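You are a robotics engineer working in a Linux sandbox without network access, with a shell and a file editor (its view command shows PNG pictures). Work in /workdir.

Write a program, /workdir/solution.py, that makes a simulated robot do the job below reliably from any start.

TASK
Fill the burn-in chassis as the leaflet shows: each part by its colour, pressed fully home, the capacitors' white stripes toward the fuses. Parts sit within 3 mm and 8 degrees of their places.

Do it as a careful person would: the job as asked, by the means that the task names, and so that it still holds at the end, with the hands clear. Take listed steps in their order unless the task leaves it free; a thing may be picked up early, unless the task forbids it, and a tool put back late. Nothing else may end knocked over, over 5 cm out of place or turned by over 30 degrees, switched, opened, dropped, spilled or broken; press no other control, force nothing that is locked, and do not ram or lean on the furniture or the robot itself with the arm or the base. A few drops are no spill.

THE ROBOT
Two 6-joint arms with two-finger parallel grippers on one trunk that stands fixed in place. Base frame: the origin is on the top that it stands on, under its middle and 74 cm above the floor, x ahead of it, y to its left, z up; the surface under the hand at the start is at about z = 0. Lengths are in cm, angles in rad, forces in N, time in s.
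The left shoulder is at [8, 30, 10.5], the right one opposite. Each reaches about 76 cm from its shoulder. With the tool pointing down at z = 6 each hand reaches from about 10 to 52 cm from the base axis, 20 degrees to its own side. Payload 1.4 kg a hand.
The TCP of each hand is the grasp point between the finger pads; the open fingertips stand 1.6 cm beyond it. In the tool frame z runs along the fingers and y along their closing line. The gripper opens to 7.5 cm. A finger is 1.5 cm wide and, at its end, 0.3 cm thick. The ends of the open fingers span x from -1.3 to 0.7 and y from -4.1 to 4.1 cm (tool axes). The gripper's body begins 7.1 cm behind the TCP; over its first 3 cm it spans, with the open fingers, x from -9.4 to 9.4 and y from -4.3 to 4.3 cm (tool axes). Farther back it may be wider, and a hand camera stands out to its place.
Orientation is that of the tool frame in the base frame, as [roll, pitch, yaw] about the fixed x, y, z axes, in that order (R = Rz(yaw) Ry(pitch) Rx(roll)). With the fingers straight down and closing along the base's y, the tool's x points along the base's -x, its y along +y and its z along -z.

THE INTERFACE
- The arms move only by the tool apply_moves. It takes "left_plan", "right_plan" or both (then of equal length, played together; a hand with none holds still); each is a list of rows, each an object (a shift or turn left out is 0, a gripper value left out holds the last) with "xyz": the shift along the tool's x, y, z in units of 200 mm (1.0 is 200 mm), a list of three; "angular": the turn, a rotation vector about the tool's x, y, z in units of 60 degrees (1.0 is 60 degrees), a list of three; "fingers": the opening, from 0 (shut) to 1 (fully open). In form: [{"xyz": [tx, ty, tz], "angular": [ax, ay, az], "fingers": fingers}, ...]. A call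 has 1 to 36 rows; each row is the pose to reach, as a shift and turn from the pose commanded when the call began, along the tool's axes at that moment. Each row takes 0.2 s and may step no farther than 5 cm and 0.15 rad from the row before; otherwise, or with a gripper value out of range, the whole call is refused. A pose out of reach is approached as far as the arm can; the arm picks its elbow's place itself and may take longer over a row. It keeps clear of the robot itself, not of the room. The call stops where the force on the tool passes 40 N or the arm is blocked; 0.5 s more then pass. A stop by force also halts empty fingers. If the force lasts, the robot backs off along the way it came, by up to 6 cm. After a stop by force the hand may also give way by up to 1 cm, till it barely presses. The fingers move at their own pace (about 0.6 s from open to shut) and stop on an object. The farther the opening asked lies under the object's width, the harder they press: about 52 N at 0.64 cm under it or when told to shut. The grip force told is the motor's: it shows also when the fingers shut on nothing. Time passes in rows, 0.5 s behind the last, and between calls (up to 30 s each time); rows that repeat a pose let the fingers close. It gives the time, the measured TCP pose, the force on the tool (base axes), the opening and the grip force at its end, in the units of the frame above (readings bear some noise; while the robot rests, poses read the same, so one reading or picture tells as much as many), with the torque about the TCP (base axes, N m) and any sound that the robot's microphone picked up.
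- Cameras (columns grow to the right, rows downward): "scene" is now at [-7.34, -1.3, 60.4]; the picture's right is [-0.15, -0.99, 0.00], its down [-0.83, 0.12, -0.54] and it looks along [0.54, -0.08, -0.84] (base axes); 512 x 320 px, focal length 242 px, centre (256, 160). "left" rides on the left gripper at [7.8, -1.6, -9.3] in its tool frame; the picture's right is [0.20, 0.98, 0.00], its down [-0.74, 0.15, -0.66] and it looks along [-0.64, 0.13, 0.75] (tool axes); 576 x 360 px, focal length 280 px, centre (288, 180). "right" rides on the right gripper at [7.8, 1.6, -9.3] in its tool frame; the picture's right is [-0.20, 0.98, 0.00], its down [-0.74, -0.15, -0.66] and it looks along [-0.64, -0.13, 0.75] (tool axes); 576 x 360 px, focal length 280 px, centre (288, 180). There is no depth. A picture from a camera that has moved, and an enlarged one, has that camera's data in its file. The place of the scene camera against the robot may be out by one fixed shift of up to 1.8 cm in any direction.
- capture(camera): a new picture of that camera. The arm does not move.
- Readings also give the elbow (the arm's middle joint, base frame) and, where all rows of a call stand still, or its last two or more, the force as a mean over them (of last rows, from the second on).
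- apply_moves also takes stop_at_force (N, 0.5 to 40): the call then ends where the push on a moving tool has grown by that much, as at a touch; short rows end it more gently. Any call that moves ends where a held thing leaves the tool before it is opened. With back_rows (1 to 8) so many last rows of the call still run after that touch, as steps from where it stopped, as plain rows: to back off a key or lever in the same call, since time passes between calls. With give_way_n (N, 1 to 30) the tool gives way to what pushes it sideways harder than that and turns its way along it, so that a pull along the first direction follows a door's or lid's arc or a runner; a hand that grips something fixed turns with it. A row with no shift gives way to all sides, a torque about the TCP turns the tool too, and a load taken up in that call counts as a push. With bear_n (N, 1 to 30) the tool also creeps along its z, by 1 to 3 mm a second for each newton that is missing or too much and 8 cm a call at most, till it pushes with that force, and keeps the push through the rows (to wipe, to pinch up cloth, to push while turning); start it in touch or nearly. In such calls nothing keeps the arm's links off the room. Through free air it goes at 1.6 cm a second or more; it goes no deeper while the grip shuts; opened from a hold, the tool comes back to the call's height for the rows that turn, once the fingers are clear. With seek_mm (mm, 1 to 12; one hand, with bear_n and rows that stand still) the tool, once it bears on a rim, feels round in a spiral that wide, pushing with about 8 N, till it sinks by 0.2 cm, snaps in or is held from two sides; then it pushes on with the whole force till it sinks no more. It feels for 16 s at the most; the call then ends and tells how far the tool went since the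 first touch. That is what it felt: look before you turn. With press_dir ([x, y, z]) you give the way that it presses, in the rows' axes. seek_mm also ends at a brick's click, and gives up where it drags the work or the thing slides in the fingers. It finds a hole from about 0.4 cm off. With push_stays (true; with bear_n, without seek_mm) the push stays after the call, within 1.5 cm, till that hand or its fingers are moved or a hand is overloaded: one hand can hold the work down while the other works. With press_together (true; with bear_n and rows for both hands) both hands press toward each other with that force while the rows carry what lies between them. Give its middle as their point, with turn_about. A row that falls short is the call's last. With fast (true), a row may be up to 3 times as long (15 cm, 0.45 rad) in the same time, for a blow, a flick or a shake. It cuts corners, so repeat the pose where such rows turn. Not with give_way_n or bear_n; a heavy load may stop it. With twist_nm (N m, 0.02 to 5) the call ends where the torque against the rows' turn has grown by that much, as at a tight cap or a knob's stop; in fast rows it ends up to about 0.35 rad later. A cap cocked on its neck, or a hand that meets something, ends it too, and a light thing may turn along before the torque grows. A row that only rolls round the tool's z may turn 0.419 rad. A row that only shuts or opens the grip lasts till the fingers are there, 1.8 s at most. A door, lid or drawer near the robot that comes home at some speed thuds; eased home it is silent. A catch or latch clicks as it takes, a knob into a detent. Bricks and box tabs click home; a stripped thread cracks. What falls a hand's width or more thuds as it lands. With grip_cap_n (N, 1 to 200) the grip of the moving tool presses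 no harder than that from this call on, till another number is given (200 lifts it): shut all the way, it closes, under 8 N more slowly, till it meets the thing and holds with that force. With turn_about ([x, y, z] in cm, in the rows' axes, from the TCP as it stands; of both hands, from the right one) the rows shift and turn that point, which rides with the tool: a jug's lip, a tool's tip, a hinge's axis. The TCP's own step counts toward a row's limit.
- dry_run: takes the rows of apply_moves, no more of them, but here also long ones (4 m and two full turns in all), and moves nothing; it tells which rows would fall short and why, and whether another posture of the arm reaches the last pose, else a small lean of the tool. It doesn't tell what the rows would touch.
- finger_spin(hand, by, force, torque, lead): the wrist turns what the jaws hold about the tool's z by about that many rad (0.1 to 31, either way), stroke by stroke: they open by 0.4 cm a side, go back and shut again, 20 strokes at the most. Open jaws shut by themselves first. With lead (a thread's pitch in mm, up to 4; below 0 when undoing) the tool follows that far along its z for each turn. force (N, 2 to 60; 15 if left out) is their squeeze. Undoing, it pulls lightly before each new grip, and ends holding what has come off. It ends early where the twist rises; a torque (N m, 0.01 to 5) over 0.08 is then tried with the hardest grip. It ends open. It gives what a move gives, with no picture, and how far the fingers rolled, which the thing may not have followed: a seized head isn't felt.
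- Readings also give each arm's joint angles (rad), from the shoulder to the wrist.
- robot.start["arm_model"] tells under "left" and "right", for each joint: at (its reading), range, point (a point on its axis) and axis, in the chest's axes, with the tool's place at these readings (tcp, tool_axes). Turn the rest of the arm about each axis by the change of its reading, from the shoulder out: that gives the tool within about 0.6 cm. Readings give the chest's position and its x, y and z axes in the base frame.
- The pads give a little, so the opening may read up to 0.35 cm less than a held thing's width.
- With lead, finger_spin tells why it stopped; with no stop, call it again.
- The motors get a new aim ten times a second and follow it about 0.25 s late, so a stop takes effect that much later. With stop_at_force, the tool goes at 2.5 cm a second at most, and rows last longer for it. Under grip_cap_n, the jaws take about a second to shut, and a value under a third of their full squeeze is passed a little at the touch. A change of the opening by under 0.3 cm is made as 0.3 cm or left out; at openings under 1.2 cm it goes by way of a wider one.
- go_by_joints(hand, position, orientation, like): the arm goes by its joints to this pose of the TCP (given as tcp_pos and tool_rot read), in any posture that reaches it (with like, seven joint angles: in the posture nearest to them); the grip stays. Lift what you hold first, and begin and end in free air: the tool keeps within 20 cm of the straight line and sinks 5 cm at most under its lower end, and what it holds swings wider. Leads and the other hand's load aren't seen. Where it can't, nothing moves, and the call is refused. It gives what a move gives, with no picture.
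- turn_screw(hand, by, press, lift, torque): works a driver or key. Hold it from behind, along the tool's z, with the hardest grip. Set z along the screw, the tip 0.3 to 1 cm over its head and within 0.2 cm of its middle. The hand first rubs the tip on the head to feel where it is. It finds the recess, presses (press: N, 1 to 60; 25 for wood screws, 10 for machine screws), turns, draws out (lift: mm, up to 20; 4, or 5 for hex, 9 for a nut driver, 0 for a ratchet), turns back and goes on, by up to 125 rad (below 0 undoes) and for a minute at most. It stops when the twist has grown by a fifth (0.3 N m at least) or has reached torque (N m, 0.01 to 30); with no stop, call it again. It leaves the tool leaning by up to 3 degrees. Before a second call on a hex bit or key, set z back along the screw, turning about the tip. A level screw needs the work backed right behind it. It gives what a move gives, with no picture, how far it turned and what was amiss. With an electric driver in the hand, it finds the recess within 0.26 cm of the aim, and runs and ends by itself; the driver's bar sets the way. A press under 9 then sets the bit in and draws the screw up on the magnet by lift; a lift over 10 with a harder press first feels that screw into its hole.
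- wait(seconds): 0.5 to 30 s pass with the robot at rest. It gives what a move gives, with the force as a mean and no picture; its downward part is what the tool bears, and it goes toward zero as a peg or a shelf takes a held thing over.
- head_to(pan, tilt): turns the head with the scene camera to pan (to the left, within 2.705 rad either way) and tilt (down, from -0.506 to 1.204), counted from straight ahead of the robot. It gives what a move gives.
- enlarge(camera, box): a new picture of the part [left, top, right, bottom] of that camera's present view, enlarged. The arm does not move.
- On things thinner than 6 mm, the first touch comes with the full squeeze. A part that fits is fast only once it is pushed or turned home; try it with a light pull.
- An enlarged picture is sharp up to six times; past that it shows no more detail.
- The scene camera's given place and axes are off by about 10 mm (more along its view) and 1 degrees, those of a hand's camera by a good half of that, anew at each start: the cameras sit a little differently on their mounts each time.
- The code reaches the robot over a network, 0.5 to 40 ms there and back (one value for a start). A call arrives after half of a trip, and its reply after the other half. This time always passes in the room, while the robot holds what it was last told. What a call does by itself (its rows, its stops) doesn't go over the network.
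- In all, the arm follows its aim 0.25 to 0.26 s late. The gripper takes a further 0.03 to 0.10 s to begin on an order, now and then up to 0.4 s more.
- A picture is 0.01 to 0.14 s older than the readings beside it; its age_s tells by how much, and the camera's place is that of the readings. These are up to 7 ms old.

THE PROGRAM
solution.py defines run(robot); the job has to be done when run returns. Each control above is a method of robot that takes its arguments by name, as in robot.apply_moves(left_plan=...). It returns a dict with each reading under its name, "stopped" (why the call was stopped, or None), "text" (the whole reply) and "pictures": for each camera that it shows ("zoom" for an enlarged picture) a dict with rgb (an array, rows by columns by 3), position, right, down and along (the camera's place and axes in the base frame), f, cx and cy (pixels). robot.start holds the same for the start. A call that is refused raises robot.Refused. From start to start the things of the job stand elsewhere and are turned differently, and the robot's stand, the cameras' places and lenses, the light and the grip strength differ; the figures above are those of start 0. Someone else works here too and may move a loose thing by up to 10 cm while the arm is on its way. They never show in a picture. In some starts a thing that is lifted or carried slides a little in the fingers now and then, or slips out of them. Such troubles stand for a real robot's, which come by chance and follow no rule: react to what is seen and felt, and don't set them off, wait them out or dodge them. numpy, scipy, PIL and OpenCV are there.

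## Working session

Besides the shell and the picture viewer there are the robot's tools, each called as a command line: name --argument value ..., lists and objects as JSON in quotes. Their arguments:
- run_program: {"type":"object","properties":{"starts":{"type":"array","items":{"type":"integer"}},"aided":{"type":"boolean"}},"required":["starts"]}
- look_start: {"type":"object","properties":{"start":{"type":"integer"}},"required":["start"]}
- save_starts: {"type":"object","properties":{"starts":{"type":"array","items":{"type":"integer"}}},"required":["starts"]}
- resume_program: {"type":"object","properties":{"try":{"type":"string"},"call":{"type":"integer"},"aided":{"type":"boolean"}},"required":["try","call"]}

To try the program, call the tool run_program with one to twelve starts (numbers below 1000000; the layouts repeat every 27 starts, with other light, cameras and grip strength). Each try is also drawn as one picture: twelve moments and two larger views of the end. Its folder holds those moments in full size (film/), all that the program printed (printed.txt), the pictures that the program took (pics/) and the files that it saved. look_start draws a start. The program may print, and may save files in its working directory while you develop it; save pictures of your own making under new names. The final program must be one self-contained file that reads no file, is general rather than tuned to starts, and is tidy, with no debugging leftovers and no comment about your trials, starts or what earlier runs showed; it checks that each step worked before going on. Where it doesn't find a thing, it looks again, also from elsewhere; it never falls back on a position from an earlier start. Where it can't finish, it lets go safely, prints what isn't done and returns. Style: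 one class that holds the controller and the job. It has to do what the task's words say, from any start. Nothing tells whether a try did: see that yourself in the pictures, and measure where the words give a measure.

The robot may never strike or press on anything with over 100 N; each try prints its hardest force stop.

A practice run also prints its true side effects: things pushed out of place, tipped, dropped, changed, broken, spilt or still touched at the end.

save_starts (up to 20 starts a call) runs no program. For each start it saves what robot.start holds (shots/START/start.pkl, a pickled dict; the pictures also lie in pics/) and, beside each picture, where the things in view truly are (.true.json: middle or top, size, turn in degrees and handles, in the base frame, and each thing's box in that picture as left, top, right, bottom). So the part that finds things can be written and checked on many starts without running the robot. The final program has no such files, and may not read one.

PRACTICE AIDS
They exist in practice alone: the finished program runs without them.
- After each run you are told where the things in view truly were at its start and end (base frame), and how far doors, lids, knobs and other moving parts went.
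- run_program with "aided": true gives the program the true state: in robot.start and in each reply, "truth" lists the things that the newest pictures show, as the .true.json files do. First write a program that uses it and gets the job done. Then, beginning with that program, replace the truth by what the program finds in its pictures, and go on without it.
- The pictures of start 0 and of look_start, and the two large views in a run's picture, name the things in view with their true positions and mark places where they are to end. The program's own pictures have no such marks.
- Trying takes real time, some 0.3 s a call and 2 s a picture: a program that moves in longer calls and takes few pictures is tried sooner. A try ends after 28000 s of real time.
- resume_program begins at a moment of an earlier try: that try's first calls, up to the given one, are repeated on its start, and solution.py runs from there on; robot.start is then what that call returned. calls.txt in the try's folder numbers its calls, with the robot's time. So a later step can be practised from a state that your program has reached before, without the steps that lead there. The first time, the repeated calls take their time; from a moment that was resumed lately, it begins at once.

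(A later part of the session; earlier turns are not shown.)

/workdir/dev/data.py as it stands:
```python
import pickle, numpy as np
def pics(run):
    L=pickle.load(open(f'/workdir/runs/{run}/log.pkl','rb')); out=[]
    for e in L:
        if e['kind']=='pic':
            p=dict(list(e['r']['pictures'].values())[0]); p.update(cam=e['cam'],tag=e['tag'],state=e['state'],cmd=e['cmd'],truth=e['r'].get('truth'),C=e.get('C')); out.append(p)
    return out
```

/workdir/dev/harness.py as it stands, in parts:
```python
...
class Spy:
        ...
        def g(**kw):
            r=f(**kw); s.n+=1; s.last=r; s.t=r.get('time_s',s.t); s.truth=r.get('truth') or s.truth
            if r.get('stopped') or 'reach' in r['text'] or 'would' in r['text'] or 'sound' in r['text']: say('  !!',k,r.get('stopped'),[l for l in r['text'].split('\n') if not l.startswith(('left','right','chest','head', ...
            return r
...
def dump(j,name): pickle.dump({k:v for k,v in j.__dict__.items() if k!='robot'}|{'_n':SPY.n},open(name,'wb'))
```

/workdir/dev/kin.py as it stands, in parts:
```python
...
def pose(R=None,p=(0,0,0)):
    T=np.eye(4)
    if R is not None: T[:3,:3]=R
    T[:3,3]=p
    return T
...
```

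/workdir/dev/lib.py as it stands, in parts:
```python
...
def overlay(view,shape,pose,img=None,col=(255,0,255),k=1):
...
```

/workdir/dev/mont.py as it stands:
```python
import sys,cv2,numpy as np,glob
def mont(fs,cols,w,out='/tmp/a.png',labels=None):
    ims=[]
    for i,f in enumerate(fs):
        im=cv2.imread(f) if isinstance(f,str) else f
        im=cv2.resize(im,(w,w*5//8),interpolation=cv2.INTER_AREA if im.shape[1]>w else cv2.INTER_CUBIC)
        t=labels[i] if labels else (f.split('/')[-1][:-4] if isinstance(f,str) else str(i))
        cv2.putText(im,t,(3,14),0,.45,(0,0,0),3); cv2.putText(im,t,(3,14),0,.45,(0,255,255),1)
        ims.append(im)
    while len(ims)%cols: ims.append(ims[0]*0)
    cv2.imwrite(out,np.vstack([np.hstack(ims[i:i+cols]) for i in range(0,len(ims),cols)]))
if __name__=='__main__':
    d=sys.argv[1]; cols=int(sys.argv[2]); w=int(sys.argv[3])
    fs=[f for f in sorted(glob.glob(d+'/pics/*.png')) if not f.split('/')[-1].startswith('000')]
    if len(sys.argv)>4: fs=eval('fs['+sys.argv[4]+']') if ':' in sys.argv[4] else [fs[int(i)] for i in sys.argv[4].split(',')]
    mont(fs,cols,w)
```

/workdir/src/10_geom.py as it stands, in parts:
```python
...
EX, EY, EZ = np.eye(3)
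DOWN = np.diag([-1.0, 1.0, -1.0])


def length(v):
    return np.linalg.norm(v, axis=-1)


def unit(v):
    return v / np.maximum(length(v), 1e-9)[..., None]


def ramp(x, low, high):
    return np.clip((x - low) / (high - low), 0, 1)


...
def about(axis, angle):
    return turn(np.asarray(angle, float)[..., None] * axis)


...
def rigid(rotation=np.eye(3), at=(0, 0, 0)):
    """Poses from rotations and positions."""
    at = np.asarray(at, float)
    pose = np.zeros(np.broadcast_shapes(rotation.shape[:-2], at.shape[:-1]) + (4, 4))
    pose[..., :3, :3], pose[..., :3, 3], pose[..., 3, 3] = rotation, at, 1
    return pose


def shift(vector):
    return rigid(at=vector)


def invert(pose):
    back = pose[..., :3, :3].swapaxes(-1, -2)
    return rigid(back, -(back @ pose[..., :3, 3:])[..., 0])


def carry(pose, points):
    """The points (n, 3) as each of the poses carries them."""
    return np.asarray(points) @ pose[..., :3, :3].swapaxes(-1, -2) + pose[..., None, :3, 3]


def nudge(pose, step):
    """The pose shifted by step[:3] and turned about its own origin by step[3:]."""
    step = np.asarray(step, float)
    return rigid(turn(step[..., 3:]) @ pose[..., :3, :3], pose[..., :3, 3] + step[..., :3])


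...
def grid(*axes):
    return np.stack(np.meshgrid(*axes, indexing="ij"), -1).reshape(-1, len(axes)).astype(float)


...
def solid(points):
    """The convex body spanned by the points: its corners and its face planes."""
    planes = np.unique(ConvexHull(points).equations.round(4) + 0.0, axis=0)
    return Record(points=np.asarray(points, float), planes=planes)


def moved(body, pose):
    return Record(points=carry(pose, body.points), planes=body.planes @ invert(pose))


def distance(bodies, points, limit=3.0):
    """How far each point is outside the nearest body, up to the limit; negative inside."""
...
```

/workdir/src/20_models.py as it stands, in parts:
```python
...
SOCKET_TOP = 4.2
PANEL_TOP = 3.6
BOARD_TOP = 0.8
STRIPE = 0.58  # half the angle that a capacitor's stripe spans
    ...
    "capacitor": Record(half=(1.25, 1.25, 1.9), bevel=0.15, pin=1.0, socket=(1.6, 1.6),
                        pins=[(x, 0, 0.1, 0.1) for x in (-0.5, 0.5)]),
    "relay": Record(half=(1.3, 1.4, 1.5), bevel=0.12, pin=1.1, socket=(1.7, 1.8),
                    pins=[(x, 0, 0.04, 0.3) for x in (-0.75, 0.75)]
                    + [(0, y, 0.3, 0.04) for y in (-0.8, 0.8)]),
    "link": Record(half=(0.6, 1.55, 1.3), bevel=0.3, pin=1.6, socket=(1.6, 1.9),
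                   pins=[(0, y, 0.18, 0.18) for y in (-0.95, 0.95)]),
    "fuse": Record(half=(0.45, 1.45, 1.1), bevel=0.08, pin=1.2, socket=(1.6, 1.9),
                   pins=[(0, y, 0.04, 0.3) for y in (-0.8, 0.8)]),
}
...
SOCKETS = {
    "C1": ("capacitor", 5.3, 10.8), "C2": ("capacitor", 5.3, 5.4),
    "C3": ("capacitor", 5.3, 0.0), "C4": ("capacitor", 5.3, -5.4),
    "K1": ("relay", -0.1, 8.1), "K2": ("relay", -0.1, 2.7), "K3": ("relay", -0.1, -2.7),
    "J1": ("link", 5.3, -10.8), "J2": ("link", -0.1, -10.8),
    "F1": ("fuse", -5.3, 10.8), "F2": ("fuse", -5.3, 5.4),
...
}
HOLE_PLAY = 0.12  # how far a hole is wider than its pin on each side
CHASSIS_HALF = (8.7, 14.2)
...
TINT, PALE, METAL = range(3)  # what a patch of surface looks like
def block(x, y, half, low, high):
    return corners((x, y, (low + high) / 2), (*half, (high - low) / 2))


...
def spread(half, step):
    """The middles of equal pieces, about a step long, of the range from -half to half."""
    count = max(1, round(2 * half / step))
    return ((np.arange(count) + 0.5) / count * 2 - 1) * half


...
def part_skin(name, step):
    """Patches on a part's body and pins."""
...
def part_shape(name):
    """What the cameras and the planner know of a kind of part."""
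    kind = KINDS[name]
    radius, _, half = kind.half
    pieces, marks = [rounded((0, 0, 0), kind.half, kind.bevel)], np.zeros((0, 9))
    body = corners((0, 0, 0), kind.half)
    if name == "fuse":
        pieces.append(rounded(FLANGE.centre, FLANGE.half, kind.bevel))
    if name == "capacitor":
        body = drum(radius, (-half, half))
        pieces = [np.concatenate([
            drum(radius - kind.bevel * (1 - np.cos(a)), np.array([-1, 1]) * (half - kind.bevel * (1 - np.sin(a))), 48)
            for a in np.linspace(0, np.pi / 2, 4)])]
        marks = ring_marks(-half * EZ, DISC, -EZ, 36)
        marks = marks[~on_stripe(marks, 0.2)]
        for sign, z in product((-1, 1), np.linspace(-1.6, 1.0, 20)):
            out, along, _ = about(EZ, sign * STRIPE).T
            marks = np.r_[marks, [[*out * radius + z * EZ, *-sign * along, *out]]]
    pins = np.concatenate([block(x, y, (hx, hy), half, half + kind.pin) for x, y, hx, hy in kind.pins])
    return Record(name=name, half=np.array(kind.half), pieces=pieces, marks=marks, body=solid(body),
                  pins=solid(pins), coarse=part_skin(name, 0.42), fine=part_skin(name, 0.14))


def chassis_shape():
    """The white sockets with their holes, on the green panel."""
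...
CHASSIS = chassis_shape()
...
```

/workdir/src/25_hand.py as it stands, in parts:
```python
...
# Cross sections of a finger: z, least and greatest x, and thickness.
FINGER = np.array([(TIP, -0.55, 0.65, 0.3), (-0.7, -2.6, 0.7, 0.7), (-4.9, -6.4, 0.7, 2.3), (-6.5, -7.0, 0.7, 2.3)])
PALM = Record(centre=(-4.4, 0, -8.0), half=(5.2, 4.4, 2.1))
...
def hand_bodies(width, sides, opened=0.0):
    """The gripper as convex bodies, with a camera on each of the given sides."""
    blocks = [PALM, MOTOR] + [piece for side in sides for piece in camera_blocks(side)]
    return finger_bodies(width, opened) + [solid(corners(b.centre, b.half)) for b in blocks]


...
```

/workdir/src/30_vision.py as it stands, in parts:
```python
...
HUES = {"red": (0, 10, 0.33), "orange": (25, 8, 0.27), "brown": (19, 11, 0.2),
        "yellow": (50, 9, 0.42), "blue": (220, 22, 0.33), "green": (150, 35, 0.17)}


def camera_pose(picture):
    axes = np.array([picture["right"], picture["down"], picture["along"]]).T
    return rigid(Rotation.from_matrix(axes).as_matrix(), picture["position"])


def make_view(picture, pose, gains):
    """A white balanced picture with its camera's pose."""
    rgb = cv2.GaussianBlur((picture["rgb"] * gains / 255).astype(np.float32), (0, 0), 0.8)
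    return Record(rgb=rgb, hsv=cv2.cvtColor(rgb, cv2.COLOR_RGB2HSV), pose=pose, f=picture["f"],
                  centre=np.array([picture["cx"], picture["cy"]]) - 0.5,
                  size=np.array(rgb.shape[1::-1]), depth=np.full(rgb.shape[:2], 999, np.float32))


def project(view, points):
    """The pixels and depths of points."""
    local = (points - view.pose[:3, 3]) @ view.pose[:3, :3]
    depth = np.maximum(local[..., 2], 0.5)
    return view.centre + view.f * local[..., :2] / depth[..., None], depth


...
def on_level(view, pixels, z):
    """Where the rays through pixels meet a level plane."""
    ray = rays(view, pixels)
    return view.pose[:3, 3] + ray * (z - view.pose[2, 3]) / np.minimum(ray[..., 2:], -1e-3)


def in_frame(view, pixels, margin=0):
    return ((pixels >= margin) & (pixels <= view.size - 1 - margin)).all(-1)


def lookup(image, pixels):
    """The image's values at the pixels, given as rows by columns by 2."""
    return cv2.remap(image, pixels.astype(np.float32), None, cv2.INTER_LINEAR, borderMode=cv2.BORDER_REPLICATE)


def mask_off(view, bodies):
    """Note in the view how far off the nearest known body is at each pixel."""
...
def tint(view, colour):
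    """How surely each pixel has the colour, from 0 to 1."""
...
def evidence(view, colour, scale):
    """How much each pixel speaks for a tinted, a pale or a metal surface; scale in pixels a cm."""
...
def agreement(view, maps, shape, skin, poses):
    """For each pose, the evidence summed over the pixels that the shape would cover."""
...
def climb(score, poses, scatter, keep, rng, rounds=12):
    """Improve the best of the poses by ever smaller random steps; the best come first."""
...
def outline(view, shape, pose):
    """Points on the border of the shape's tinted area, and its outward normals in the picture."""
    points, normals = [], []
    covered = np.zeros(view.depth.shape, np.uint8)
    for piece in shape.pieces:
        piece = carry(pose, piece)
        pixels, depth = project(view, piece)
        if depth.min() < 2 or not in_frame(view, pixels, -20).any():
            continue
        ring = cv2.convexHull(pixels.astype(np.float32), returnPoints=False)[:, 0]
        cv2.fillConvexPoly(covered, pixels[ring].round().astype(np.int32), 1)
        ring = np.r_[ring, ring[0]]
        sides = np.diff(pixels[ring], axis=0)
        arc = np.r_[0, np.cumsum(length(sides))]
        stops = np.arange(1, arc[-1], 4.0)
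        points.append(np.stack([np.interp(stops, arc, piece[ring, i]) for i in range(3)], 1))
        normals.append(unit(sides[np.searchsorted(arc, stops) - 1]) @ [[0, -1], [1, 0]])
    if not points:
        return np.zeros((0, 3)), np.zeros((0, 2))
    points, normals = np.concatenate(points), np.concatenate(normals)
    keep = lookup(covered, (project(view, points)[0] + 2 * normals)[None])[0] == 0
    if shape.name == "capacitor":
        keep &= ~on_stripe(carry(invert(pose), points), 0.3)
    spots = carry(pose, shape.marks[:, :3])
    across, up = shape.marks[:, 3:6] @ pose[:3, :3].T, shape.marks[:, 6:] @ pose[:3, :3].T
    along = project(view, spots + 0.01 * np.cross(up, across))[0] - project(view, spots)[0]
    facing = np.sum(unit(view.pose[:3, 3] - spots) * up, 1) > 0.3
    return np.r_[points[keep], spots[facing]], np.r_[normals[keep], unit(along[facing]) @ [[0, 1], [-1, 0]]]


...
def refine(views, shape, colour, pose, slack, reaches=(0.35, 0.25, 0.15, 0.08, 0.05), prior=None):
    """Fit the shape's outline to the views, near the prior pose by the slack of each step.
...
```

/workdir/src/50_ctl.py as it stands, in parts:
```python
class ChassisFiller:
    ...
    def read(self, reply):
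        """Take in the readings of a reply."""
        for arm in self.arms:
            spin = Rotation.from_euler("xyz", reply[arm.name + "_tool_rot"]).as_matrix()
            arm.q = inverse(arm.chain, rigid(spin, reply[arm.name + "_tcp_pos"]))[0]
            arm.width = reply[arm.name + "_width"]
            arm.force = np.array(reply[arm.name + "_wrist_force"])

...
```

View /tmp/a.png

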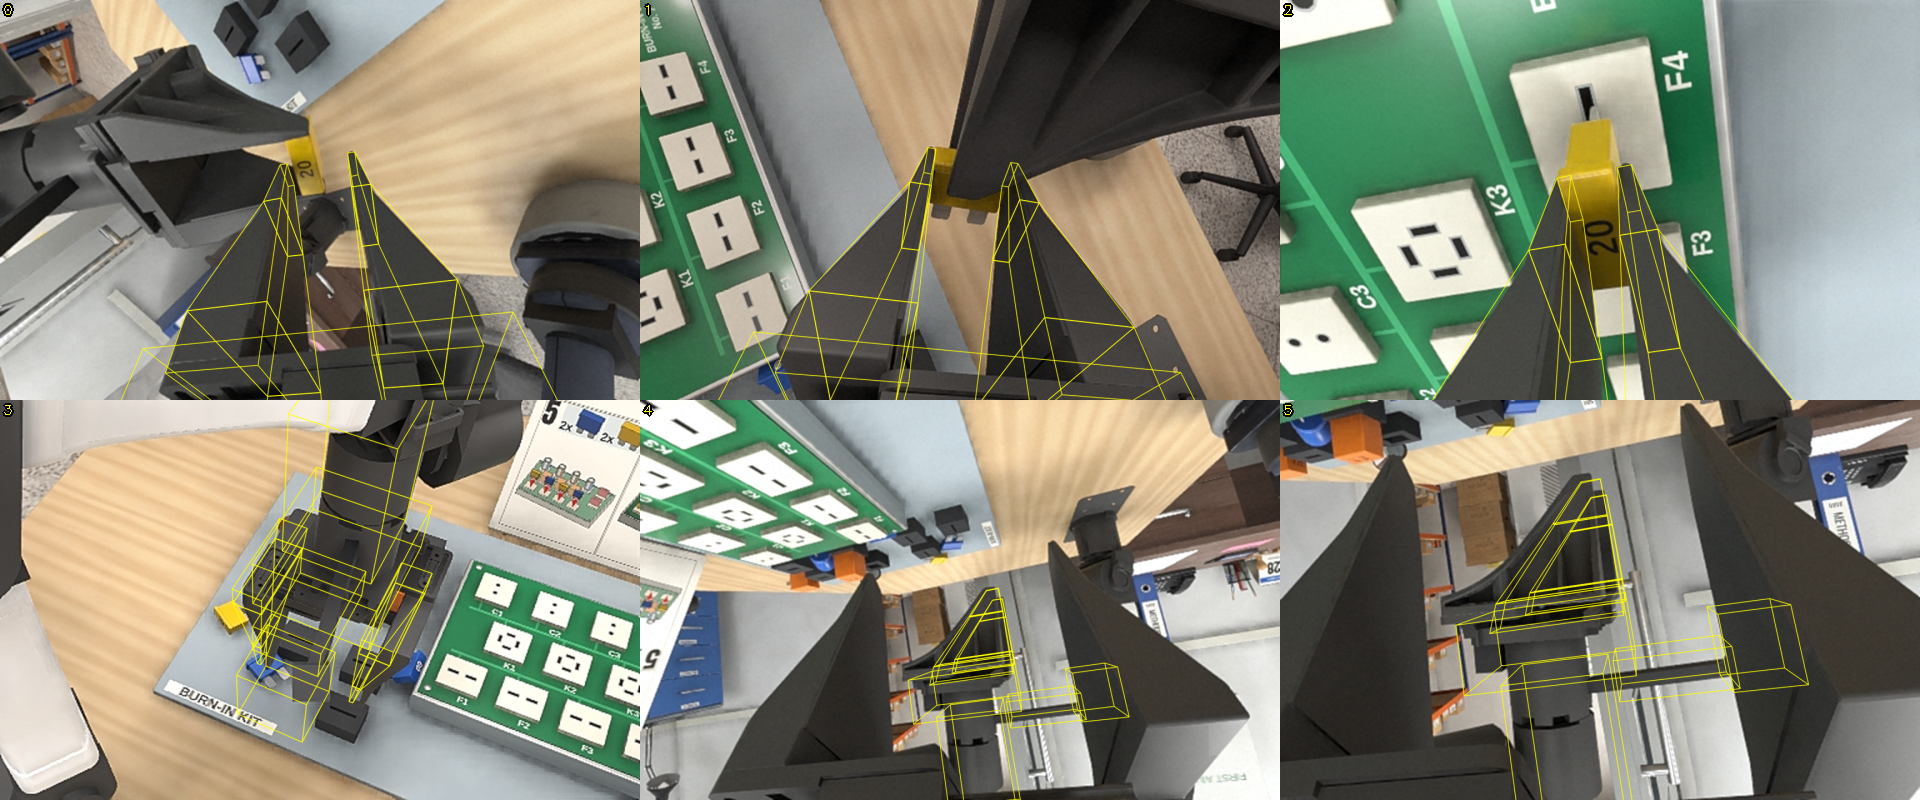

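```bash
cd /workdir && sed -i 's/(-4.9, -6.4, 0.7, 2.3), (-6.5, -7.0, 0.7, 2.3)/(-4.9, -7.3, 0.7, 2.3), (-6.5, -10.0, 0.7, 2.3)/' src/25_hand.py && cat > dev/t2.py <<'EOF'
exec(open('/workdir/dev/lib.py').read())
V=pickle.load(open('/tmp/chv.pkl','rb')); k=0
for run in('017_start16','017_start23'):
    st=pickle.load(open(f'/workdir/runs/{run}/state.pkl','rb'))
    for p in pics(run):
        if p['tag'] not in('cal','chassis'): continue
        if p['cam']!='scene': mask_off(V[k],[moved(b,V[k].pose@invert(st['M'][p['cam']])) for b in hand_bodies(7.5,[])])
        k+=1
par=dict(panel=3.8,play=.1,cx=5.3,kx=-.1,fx=-5.3,j1=5.3,j2=-.1,jy=-10.8,ky=2.7,c0=1.6,c1=1.6,r0=1.7,r1=1.8,l0=1.6,l1=1.9,f0=1.6,f1=1.9,cp=.5,rx=.75,ry=.8,lp=.95,fp=.8)
def cost(P,upd=False):
    global PANEL_TOP,HOLE_PLAY
    PANEL_TOP=P['panel']; HOLE_PLAY=P['play']
    for n,(k,x,y) in SOCKETS.items():
        SOCKETS[n]=(k,P[{'C':'cx','K':'kx','F':'fx'}.get(n[0],n.lower())],P['jy'] if n[0]=='J' else P['ky']+5.4*(2-int(n[1])) if n[0]=='K' else y)
    for n in KINDS: KINDS[n].socket=(P[n[0]+'0'],P[n[0]+'1'])
    KINDS['capacitor'].pins=[(s*P['cp'],0,.1,.1) for s in(-1,1)]; KINDS['link'].pins=[(0,s*P['lp'],.18,.18) for s in(-1,1)]; KINDS['fuse'].pins=[(0,s*P['fp'],.04,.3) for s in(-1,1)]
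    KINDS['relay'].pins=[(s*P['rx'],0,.04,.3) for s in(-1,1)]+[(0,s*P['ry'],.3,.04) for s in(-1,1)]
    S=chassis_shape(); m=[];w=[]
    for v in V:
        r=refine([v],S,'white',np.eye(4),[2,2,2,.1,.1,.1],(.8,.5,.3,.2,.15,.15) if upd else (.2,.15)); m.append(r.misses); w.append(r.weights)
        if upd: v.pose=invert(r.pose)@v.pose
    m=np.concatenate(m); w=np.concatenate(w)
    return np.sum(w*np.log(1+(m/.5)**2))/w.sum(),np.median(abs(m[w>.5]))
for it,d in enumerate((.08,.04,.02)):
    print(cost(par,True))
    for k in par:
        c=[cost(par|{k:par[k]+s*d})[0] for s in(-1,0,1)]; cur=c[0]+c[2]-2*c[1]
        par[k]+=d*(np.clip((c[0]-c[2])/2/cur,-1.5,1.5) if cur>0 else np.sign(c[0]-c[2]))
    print({k:round(float(v),2) for k,v in par.items()})
print(cost(par,True))
pickle.dump(V,open('/tmp/chv2.pkl','wb'))
EOF
time python3 dev/t2.py
```

```text
(np.float64(0.8217825788854921), np.float64(0.29398780261705504))
{'panel': 3.72, 'play': 0.1, 'cx': 5.18, 'kx': -0.12, 'fx': -5.32, 'j1': 5.28, 'j2': -0.11, 'jy': -10.79, 'ky': 2.7, 'c0': 1.64, 'c1': 1.59, 'r0': 1.68, 'r1': 1.79, 'l0': 1.59, 'l1': 1.9, 'f0': 1.6, 'f1': 1.9, 'cp': 0.42, 'rx': 0.73, 'ry': 0.8, 'lp': 0.95, 'fp': 0.88}
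(np.float64(0.6083250918825682), np.float64(0.18258384722649748))
{'panel': 3.69, 'play': 0.08, 'cx': 5.22, 'kx': -0.12, 'fx': -5.32, 'j1': 5.28, 'j2': -0.12, 'jy': -10.8, 'ky': 2.7, 'c0': 1.62, 'c1': 1.59, 'r0': 1.68, 'r1': 1.8, 'l0': 1.59, 'l1': 1.9, 'f0': 1.59, 'f1': 1.89, 'cp': 0.36, 'rx': 0.73, 'ry': 0.8, 'lp': 0.94, 'fp': 0.92}
(np.float64(0.5623354866269316), np.float64(0.16167325844152097))
{'panel': 3.66, 'play': 0.08, 'cx': 5.24, 'kx': -0.12, 'fx': -5.33, 'j1': 5.3, 'j2': -0.12, 'jy': -10.81, 'ky': 2.7, 'c0': 1.62, 'c1': 1.58, 'r0': 1.67, 'r1': 1.79, 'l0': 1.59, 'l1': 1.89, 'f0': 1.58, 'f1': 1.89, 'cp': 0.37, 'rx': 0.74, 'ry': 0.8, 'lp': 0.95, 'fp': 0.89}
(np.float64(0.5552623562484481), np.float64(0.16470233408789453))
real	0m30.730s
user	0m30.778s
sys	0m0.399s
```

```bash
cd /workdir && python3 - <<'EOF'
exec(open('/workdir/dev/lib.py').read())
V=pickle.load(open('/tmp/chv2.pkl','rb')); ims=[]; np.set_printoptions(precision=3)
for n in('C2','K2','J2','F2'):
    k,x,y=SOCKETS[n]; g=np.arange(-200,201)/100; P=np.c_[grid(g,g)+(x,y),np.full(401*401,4.2)].reshape(401,401,3); acc=0;ws=1e-9
    for v in V:
        uv,z=project(v,P); w=(z<lookup(v.depth,uv))*in_frame(v,uv)*(v.f/z)**4; im=lookup(v.rgb,uv); im=im/np.percentile(im,80); acc=acc+im*w[...,None]; ws=ws+w
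    im=acc/ws[...,None]; R=im[...,0]; m=(R<.62).astype(np.uint8); nn,lab,st,cen=cv2.connectedComponentsWithStats(m)
    print(n,[(np.round(cen[i][::-1]/100-2,3),st[i][3:1:-1]/100) for i in range(1,nn) if st[i][4]<6000 and st[i][4]>50])
    for ax in(0,1):
        pr=R[:,70:90].mean(1) if ax==0 else R[70:90].mean(0); d=np.diff(pr); print('   edge',ax,g[d[:80].argmax()]+.005,g[320+d[320:].argmin()]+.005)
    ims.append((im[...,::-1]*220).clip(0,255).astype(np.uint8))
cv2.imwrite('/tmp/a.png',np.hstack(ims))
EOF
```

```text
C2 [(array([-0.472,  0.032]), array([0.26, 0.22])), (array([0.513, 0.013]), array([0.17, 0.19]))]
   edge 0 -1.205 1.335
   edge 1 -1.6150000000000002 1.605
K2 [(array([-0.744,  0.02 ]), array([0.24, 0.66])), (array([-0.009,  0.814]), array([0.66, 0.26])), (array([-0.007, -0.79 ]), array([0.62, 0.24])), (array([0.761, 0.022]), array([0.19, 0.6 ]))]
   edge 0 -1.7550000000000001 1.6449999999999998
   edge 1 -1.8150000000000002 1.795
J2 [(array([ 0.006, -0.958]), array([0.48, 0.49])), (array([0.005, 0.935]), array([0.48, 0.48]))]
   edge 0 -1.645 1.565
   edge 1 -1.905 1.8949999999999998
F2 [(array([-0.002, -0.792]), array([0.29, 0.94])), (array([-0.003,  0.81 ]), array([0.28, 0.95]))]
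   edge 0 -1.655 1.545
   edge 1 -1.905 1.9249999999999998
```

View /tmp/a.png

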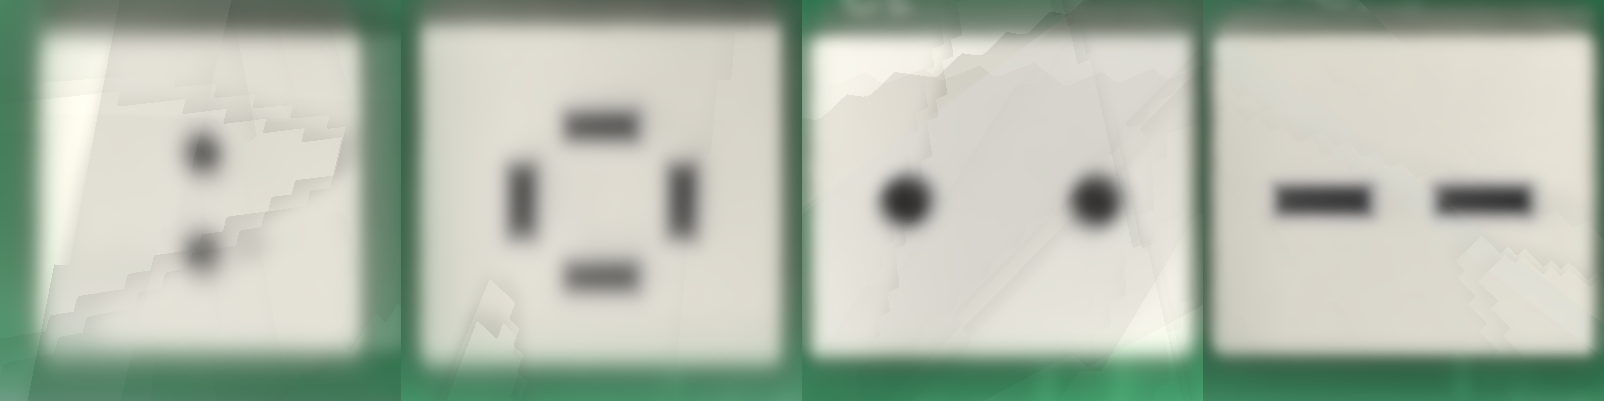

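```bash
cd /workdir && python3 - <<'EOF'
import re
s=open('src/20_models.py').read()
s=s.replace('PANEL_TOP = 3.6\n','PANEL_TOP = 3.65\n').replace('HOLE_PLAY = 0.12','HOLE_PLAY = 0.1')
s=s.replace('(x, 0, 0.1, 0.1)','(x, 0, 0.08, 0.08)').replace('(x, 0, 0.04, 0.3)','(x, 0, 0.04, 0.26)').replace('(0, y, 0.3, 0.04)','(0, y, 0.26, 0.04)').replace('0.18, 0.18','0.16, 0.16').replace('(0, y, 0.04, 0.3)','(0, y, 0.04, 0.36)')
s=s.replace('''    return Record(name=name, half=np.array(kind.half), pieces=pieces, marks=marks, body=solid(body),
                  pins=solid(pins), coarse=part_skin(name, 0.42), fine=part_skin(name, 0.14))''','''    skin = part_skin(name, 1.1)
    return Record(name=name, half=np.array(kind.half), pieces=pieces, marks=marks, body=solid(body),
                  pins=solid(pins), coarse=part_skin(name, 0.42), fine=part_skin(name, 0.14),
                  probes=np.r_[body, skin[skin[:, 7] != METAL, :3]])''')
open('src/20_models.py','w').write(s)
s=open('src/30_vision.py').read()
s=s.replace('''    facing = np.sum(unit(view.pose[:3, 3] - spots) * up, 1) > 0.3
''','''    sight = view.pose[:3, 3] - spots
    facing = np.sum(sight * up, 1) > length(sight) * np.maximum(0.3, 9 * length(sight) / view.f)
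''')
s+='''

def fit_chassis(view, rng, scatter=None):
    """Correct the view's camera pose by the chassis; the fit, or None if it is poor."""
    pose, reaches = np.eye(4), (0.4, 0.25, 0.15, 0.08, 0.05)
    if scatter is not None:
        maps = evidence(view, "green", view.f / 30)
        maps[PALE] = 2 * tint(view, "white") - 1
        seeds = nudge(pose, rng.normal(size=(1600, 6)) * scatter)
        pose = climb(lambda poses: agreement(view, maps, CHASSIS, CHASSIS.coarse, poses),
                     seeds, np.array(scatter) / 3, 8, rng)[0]
        reaches = (0.9, 0.7, 0.5) + reaches
    fit = refine([view], CHASSIS, "white", pose, [1, 1, 1, 0.05, 0.05, 0.05], reaches)
    if fit.matched < 70 or fit.share < 0.45:
        return None
    view.pose = invert(fit.pose) @ view.pose
    return fit


def white_gains(view):
    """The colour gains that give the sockets in a located view their true off-white."""
    spots = np.concatenate([block(x, y, (1.3, 1.4), SOCKET_TOP, SOCKET_TOP) for _, x, y in SOCKETS.values()])
    pixels, depth = project(view, spots)
    colours = lookup(view.rgb, pixels[None])[0]
    good = in_frame(view, pixels) & (depth < lookup(view.depth, pixels[None])[0] + 0.3) & (colours.min(1) > 0.4)
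    colours = colours[good]
    colours = colours[colours.max(1) <= max(0.96, np.percentile(colours.max(1), 10))]
    return SOCKET_WHITE / np.median(colours / colours[:, 1:2], 0)


def clearance(shape, poses, bodies):
    return distance(bodies, carry(poses, shape.probes), 1.5).min(-1)


def plausibility(shape, poses, bodies):
    """How well loose parts in these poses would rest among the bodies; 0 is best."""
    room = clearance(shape, poses, bodies)
    pins = -carry(poses, shape.pins.points)[..., 2].min(-1)
    upright = abs(poses[:, 2, :3])
    lean = np.minimum(upright[:, 2], length(upright[:, :2])) if shape.name == "capacitor" \\
        else np.sqrt(np.maximum(1 - upright.max(1) ** 2, 0))
    return (-0.6 * np.maximum(np.maximum(-room - 0.15, pins), 0) - 0.15 * np.maximum(room - 0.15, 0)
            - 0.04 * ramp(lean, 0.05, 0.25))


def rate(view, shape, colour, pose):
    """A function that rates poses near the given one by the view; about 1 for a clear match."""
    scale = view.f / project(view, pose[:3, 3])[1]
    maps = evidence(view, colour, scale)
    area = shape.fine[:, 6].sum() / 4 * scale ** 2
    return lambda poses, skin: agreement(view, maps, shape, skin, poses) / area


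def resting_poses(view, shape, pixel, bodies, rng):
    """Poses in which a part that shows at the pixel could rest on the bodies."""
    faces = np.r_[about(EY, np.arange(4) * np.pi / 2), about(EX, [-np.pi / 2, np.pi / 2])]
    rolls = about(EZ, np.arange(0, 6.2, np.pi / 4) if shape.name == "capacitor" else np.zeros(1))
    flat = about(EZ, np.arange(0, 6.2, np.pi / 12))[:, None, None] @ faces[:, None] @ rolls
    spins = np.r_[flat.reshape(-1, 3, 3), Rotation.random(900, random_state=rng).as_matrix()]
    spots = np.array([on_level(view, pixel, z) for z in np.arange(0.5, 7.5, 0.4)])
    free = distance(bodies, spots) > 0.2
    poses = rigid(spins[:, None], spots[free][:10] if free.any() else spots[-1:])
    fits = clearance(shape, poses, bodies) > -0.25
    poses = poses[np.arange(len(poses)), np.where(fits.any(1), fits.argmax(1), -1)]
    return nudge(poses, rng.normal(size=(len(poses), 6)) * [0.15, 0.15, 0, 0, 0, 0])


def distinct(shape, poses, count):
    """The first few of the poses that differ in more than the part's symmetry."""
    chosen = []
    for pose in poses:
        if all(apart(shape, pose, other) > 0.45 for other in chosen) and len(chosen) < count:
            chosen.append(pose)
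    return chosen


def apart(shape, first, second):
    """How far the part's corners are from each other in two poses."""
    twins = [second] if shape.name == "capacitor" else [second, second @ HALF_TURN]
    return min(length(carry(first, shape.body.points) - carry(twin, shape.body.points)).max() for twin in twins)


def variants(shape, pose):
    """The poses that have nearly the same outline as this one."""
    if shape.name == "capacitor":
        spins = about(EY, [[0], [np.pi]]) @ about(EZ, np.arange(12) * np.pi / 6)
    else:
        spins = Rotation.create_group("O").as_matrix()
        spins = spins[abs(abs(spins) @ shape.half - shape.half).max(1) < 0.4]
    return pose @ rigid(spins.reshape(-1, 3, 3))


def fit_loose(views, shape, colour, seeds, bodies, rng):
    """The pose of a loose part that best explains the views, searched for from the seeds."""
    raters = [rate(view, shape, colour, seeds[0]) for view in views]
    scatter = np.array([0.25, 0.25, 0.2, 0.15, 0.15, 0.15])
    guesses = []
    for rater in raters:
        def score(poses):
            return rater(poses, shape.coarse) + plausibility(shape, poses, bodies)
        found = distinct(shape, climb(score, seeds, scatter, 30, rng), 4)
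        twins = np.concatenate([variants(shape, pose) for pose in found[:2]])
        guesses += found + distinct(shape, climb(score, twins, scatter / 2, 16, rng, 6), 6)
    fits = []
    for guess in distinct(shape, guesses, 20):
        fit = refine(views, shape, colour, guess, [0.15, 0.15, 0.08, 0.06, 0.06, 0.06])
        fit.ratings = [rater((shift(offset) @ fit.pose)[None], shape.fine)[0] for rater, offset in zip(raters, fit.shifts)]
        fit.score = np.mean(fit.ratings) + 0.15 * fit.share + plausibility(shape, fit.pose[None], bodies)[0]
        fits.append(fit)
    return sorted(fits, key=lambda fit: -fit.score)
'''
s=s.replace('''        "yellow": (50, 9, 0.42), "blue": (220, 22, 0.33), "green": (150, 35, 0.17)}
''','''        "yellow": (50, 9, 0.42), "blue": (220, 22, 0.33), "green": (150, 35, 0.17)}
SOCKET_WHITE = np.array([1.0, 1.0, 1.0])
''')
open('src/30_vision.py','w').write(s)
s=open('src/10_geom.py').read()
s=s.replace('DOWN = np.diag([-1.0, 1.0, -1.0])\n','DOWN = np.diag([-1.0, 1.0, -1.0])\nHALF_TURN = np.diag([-1.0, -1.0, 1.0, 1.0])\n')
open('src/10_geom.py','w').write(s)
EOF
python3 - <<'EOF'
exec(open('/workdir/dev/lib.py').read())
V=pickle.load(open('/tmp/chv2.pkl','rb')); np.set_printoptions(precision=3)
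for i,v in enumerate(V):
    P=np.c_[grid(np.arange(-15,-10,.5),np.arange(-12,12)),np.full(240,.8)]; uv,z=project(v,P); k=in_frame(v,uv)&(z<lookup(v.depth,uv[None])[0])
    if k.sum()>20: c=lookup(v.rgb,uv[k][None])[0]*white_gains(v); print(i,white_gains(v),np.median(c/c[:,1:2],0))
EOF
```

```text
0 [1.087 1.    1.072] [1.015 1.    1.118]
1 [1.01  1.    1.061] [0.932 1.    1.123]
2 [0.998 1.    1.057] [0.916 1.    1.126]
4 [1.001 1.    1.058] [0.926 1.    1.119]
5 [1.024 1.    1.048] [0.946 1.    1.112]
6 [0.997 1.    1.057] [0.923 1.    1.117]
7 [1.068 1.    1.023] [0.921 1.    1.118]
8 [1.066 1.    1.027] [0.917 1.    1.121]
10 [1.067 1.    1.027] [0.922 1.    1.12 ]
11 [1.065 1.    1.023] [0.917 1.    1.118]
12 [1.064 1.    1.027] [0.92  1.    1.118]
13 [0.979 1.    1.079] [0.945 1.    1.115]
14 [1.006 1.    1.065] [0.964 1.    1.115]
15 [0.965 1.    1.064] [0.921 1.    1.12 ]
17 [0.974 1.    1.063] [0.933 1.    1.112]
18 [1.033 1.    1.065] [0.988 1.    1.116]
19 [1.036 1.    1.066] [0.993 1.    1.113]
20 [0.968 1.    1.078] [0.959 1.    1.106]
21 [0.942 1.    1.081] [0.935 1.    1.109]
23 [0.98  1.    1.088] [0.972 1.    1.115]
24 [0.949 1.    1.063] [0.941 1.    1.09 ]
25 [0.945 1.    1.078] [0.936 1.    1.106]
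```

```bash
cd /workdir && python3 - <<'EOF'
s=open('src/30_vision.py').read()
a=s.index('def white_gains'); b=s.index('def clearance')
s=s[:a]+'''def board_colours(view):
    """The colours, with green as 1, of the kit board in a located and masked view."""
    pixels, depth = project(view, grid(spread(15, 1.5) - 1, spread(35, 1.5), [BOARD_TOP]))
    seen = in_frame(view, pixels, 2) & (depth < lookup(view.depth, pixels[None])[0] + 0.3)
    colours = lookup(view.rgb, pixels[None])[0]
    colours = colours[seen & (colours.min(1) > 0.25) & (colours.max(1) < 0.97)]
    return colours / colours[:, 1:2]


'''+s[b:]
s=s.replace('SOCKET_WHITE = np.array([1.0, 1.0, 1.0])','BOARD_COLOUR = np.array([0.9, 1.0, 1.07])')
open('src/30_vision.py','w').write(s)
EOF
cat > dev/t3.py <<'EOF'
exec(open('/workdir/dev/lib.py').read())
rng=np.random.default_rng(0); CASES=[]
for run in('017_start16','017_start23'):
    st=pickle.load(open(f'/workdir/runs/{run}/state.pkl','rb')); W=shift([-st['org'][0],-st['org'][1],0]); P=pics(run); G={}
    for cam in('scene','left','right'):
        C=[]
        for p in P:
            if p['cam']==cam and p['tag'] in('cal','chassis'):
                v=make_view(p,W@camera_pose(p),1.)
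                hb=[] if cam=='scene' else hand_bodies(7.5,[])
                if hb: mask_off(v,[moved(b,v.pose@invert(st['M'][cam])) for b in hb])
                f=fit_chassis(v,rng,[1.5,1.5,.6,.03,.03,.04])
                if f is None: print('poor'); continue
                if cam=='scene': S=v.pose
                mask_off(v,FIXTURES+[moved(b,v.pose@invert(st['M'][cam])) for b in hb]); C.append(board_colours(v))
        G[cam]=BOARD_COLOUR/np.median(np.concatenate(C),0)
    for i,t in enumerate(st['P']):
        name=[k for k in KINDS if k in t['name']][0]; col=t['name'].split()[0]; c=carry(W,[t['centre']])[0]; views=[]
        for p in P:
            if p['tag']==f'z{i}': views.append(mask_off(make_view(p,S,G['scene']),FIXTURES))
            if p['tag']==f'hz{i}':
                C=W@p['C']; views.insert(0,mask_off(make_view(p,C,G[p['cam']]),FIXTURES+[moved(b,C@invert(st['M'][p['cam']])) for b in hand_bodies(7.5,[])]))
        CASES.append(Record(name=name,col=col,c=c,t=t,views=views))
pickle.dump(CASES,open('/tmp/cases.pkl','wb'))
EOF
cat > dev/t4.py <<'EOF'
exec(open('/workdir/dev/lib.py').read())
CASES=pickle.load(open('/tmp/cases.pkl','rb')); rng=np.random.default_rng(0); ims=[]
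def desc(k,f):
    X=f.pose; c=X[:3,3]+X[:3,2]*KINDS[k.name].pin/2; return f'{c-k.c} tilt {np.degrees(np.arccos(-X[2,2])):3.0f} pin {np.degrees(np.arctan2(X[1,2],X[0,2])):4.0f} sc {f.score:.2f} sh {f.share:.2f}'
for n,k in enumerate(CASES):
    S=SHAPES[k.name]; v=k.views[-1]; t=time.time(); near=[b for b in FIXTURES if distance([b],k.c[None],5)[0]<5]
    F=fit_loose([v],S,k.col,resting_poses(v,S,project(v,k.c+rng.normal(size=3)*.2)[0],near,rng),near,rng); t1=time.time()-t
    seeds=np.r_[[f.pose for f in F],resting_poses(v,S,project(v,F[0].pose[:3,3])[0],near,rng)]
    H=fit_loose(k.views,S,k.col,seeds,near,rng); k.fit=H[0]
    alt=[f for f in H if f.pose[:3,2]@H[0].pose[:3,2]<.7]
    print(n,k.col[:3],k.name[:4],k.t['tilt'],(k.t['yaw']+270)%360-180,'|',desc(k,F[0]),'|',desc(k,H[0]),'mg %.2f'%(H[0].score-alt[0].score if alt else 9),'t %.1f %.1f'%(t1,time.time()-t-t1))
    for w,o in zip(k.views,H[0].shifts):
        im=overlay(w,S,shift(o)@H[0].pose); u,z=project(w,H[0].pose[:3,3]); r=3.2*w.f/z; M=np.array([[r/80,0,u[0]-r],[0,r/80,u[1]-r]]); im=cv2.warpAffine(im,M,(160,160),flags=cv2.WARP_INVERSE_MAP|cv2.INTER_AREA); cv2.putText(im,str(n),(2,12),0,.45,(0,255,255)); ims.append(im)
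while len(ims)%12: ims.append(ims[0]*0)
cv2.imwrite('/tmp/a.png',np.vstack([np.hstack(ims[i:i+12]) for i in range(0,len(ims),12)])); pickle.dump(CASES,open('/tmp/cases2.pkl','wb'))
EOF
python3 dev/t3.py && python3 dev/t4.py
```

```text
poor
poor
0 blu capa 91 -180.0 | [0.18 0.2  0.18] tilt  87 pin -178 sc 1.01 sh 0.73 | [-0.13  0.25  0.08] tilt  90 pin -177 sc 0.97 sh 0.81 mg 0.42 t 0.2 0.3
1 bro capa 90 -18.0 | [0.09 0.16 0.3 ] tilt  89 pin  160 sc 0.83 sh 0.74 | [0.04 0.11 0.11] tilt  90 pin  160 sc 0.80 sh 0.75 mg 9.00 t 0.2 0.3
2 bro capa 0 90.0 | [ 0.1  -0.02 -0.13] tilt   5 pin  118 sc 0.65 sh 0.71 | [ 0.22 -0.14 -0.19] tilt   5 pin  159 sc 0.66 sh 0.70 mg 9.00 t 0.1 0.3
3 blu capa 90 163.0 | [0.   0.26 0.13] tilt  91 pin  162 sc 0.89 sh 0.71 | [ 0.02 -0.06 -0.01] tilt  91 pin  162 sc 0.79 sh 0.48 mg 9.00 t 0.1 0.4
4 ora rela 104 12.0 | [-0.04  0.06  0.47] tilt 125 pin   13 sc 0.85 sh 0.82 | [0.03 0.04 0.64] tilt 121 pin   12 sc 0.71 sh 0.47 mg 0.15 t 0.2 0.4
5 ora rela 90 -112.0 | [0.01 0.25 0.1 ] tilt  88 pin -112 sc 1.25 sh 0.84 | [0.18 0.09 0.  ] tilt  90 pin -113 sc 1.16 sh 0.70 mg 0.27 t 0.2 0.4
6 ora rela 90 101.0 | [-0.07 -0.18  0.25] tilt  82 pin   82 sc 0.82 sh 0.29 | [ 0.26 -0.03  0.09] tilt  85 pin   96 sc 0.45 sh 0.58 mg 0.17 t 0.2 0.4
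7 red link 90 85.0 | [-1.76  0.13  1.2 ] tilt  45 pin -139 sc 0.75 sh 0.68 | [ 0.11 -0.3   0.  ] tilt  91 pin   85 sc 0.87 sh 0.73 mg 0.24 t 0.1 0.3
8 red link 0 0.0 | [-0.17  0.24  0.05] tilt   2 pin    2 sc 0.74 sh 1.00 | [ 0.04 -0.15  0.05] tilt   2 pin  -56 sc 0.75 sh 0.99 mg 0.14 t 0.1 0.3
9 yel fuse 0 0.0 | [-0.23  0.21  0.19] tilt   2 pin -180 sc 0.96 sh 0.73 | [-0.11 -0.04  0.16] tilt   1 pin   96 sc 0.94 sh 0.95 mg 0.12 t 0.1 0.3
10 blu fuse 1 -172.0 | [-0.82  0.04  1.04] tilt   5 pin   44 sc 0.90 sh 0.72 | [ 0.71  0.   -1.36] tilt   3 pin  155 sc 0.62 sh 0.64 mg 0.14 t 0.1 0.3
11 yel fuse 0 0.0 | [-0.31  0.04  0.15] tilt   3 pin -165 sc 1.09 sh 0.80 | [ 0.33  0.21 -0.13] tilt   0 pin    6 sc 0.95 sh 0.98 mg 0.11 t 0.1 0.3
12 blu fuse 87 -73.0 | [-0.19 -0.   -0.09] tilt  95 pin  -73 sc 1.76 sh 0.78 | [ 0.41  0.4  -0.18] tilt  91 pin  -73 sc 1.13 sh 0.68 mg 0.57 t 0.1 0.3
13 blu capa 90 -90.0 | [-0.   -0.77  0.22] tilt  95 pin  -95 sc 0.92 sh 0.83 | [-0.09  0.12 -0.02] tilt  89 pin   89 sc 0.90 sh 0.72 mg 0.10 t 0.1 0.3
14 bro capa 90 -90.0 | [0.06 0.13 0.02] tilt  92 pin  -92 sc 0.78 sh 0.78 | [-0.3  -0.07 -0.02] tilt  91 pin  -91 sc 0.80 sh 0.70 mg 0.10 t 0.2 0.3
15 bro capa 90 110.0 | [ 0.28 -0.03 -0.02] tilt  93 pin  113 sc 0.68 sh 0.69 | [ 0.25 -0.04 -0.05] tilt  92 pin  112 sc 0.73 sh 0.70 mg 0.05 t 0.1 0.3
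16 blu capa 90 80.0 | [ 0.22 -0.23  0.05] tilt  89 pin  -99 sc 0.67 sh 0.74 | [ 0.17 -0.35  0.13] tilt  91 pin -100 sc 0.72 sh 0.81 mg 0.15 t 0.1 0.3
17 ora rela 90 72.0 | [0.22 0.18 0.13] tilt  96 pin   77 sc 1.06 sh 0.72 | [0.16 0.2  0.02] tilt  90 pin   72 sc 0.77 sh 0.48 mg 0.15 t 0.2 0.4
18 ora rela 90 -155.0 | [-0.38  0.06  0.5 ] tilt  82 pin -156 sc 0.88 sh 0.87 | [-0.41  0.35 -0.04] tilt  87 pin -155 sc 0.89 sh 0.71 mg 0.17 t 0.2 0.4
19 ora rela 0 0.0 | [-0.09  0.08  0.04] tilt   2 pin  -26 sc 1.00 sh 0.98 | [ 0.13 -0.15 -0.17] tilt   0 pin  142 sc 0.90 sh 0.96 mg 0.07 t 0.2 0.3
20 red link 90 23.0 | [0.17 0.1  0.15] tilt  92 pin   25 sc 0.90 sh 0.91 | [ 0.28 -0.22 -0.11] tilt  91 pin   23 sc 1.03 sh 0.97 mg 0.29 t 0.1 0.2
21 red link 0 0.0 | [-0.17  0.18  0.02] tilt   3 pin  -31 sc 0.74 sh 0.94 | [0.17 0.04 0.22] tilt   2 pin  112 sc 0.61 sh 0.78 mg 0.05 t 0.1 0.3
22 yel fuse 0 0.0 | [-0.07  0.03 -0.09] tilt   3 pin  157 sc 1.01 sh 0.71 | [ 0.08 -0.03  0.01] tilt   0 pin   81 sc 1.04 sh 0.96 mg 0.16 t 0.1 0.3
23 blu fuse 18 90.0 | [ 0.27  0.16 -0.68] tilt  19 pin   94 sc 0.66 sh 0.98 | [-0.16  0.06 -0.23] tilt  18 pin   89 sc 0.82 sh 0.99 mg 0.09 t 0.1 0.3
24 yel fuse 87 -54.0 | [-0.31  0.01 -0.04] tilt  86 pin  -53 sc 1.60 sh 0.92 | [-0.29  0.13  0.13] tilt 101 pin  -54 sc 1.44 sh 0.78 mg 0.42 t 0.1 0.3
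25 blu fuse 87 118.0 | [-0.36 -0.11  0.12] tilt  82 pin  118 sc 1.80 sh 0.82 | [-0.1   0.09 -0.09] tilt  85 pin  119 sc 1.66 sh 0.74 mg 0.81 t 0.1 0.3
```

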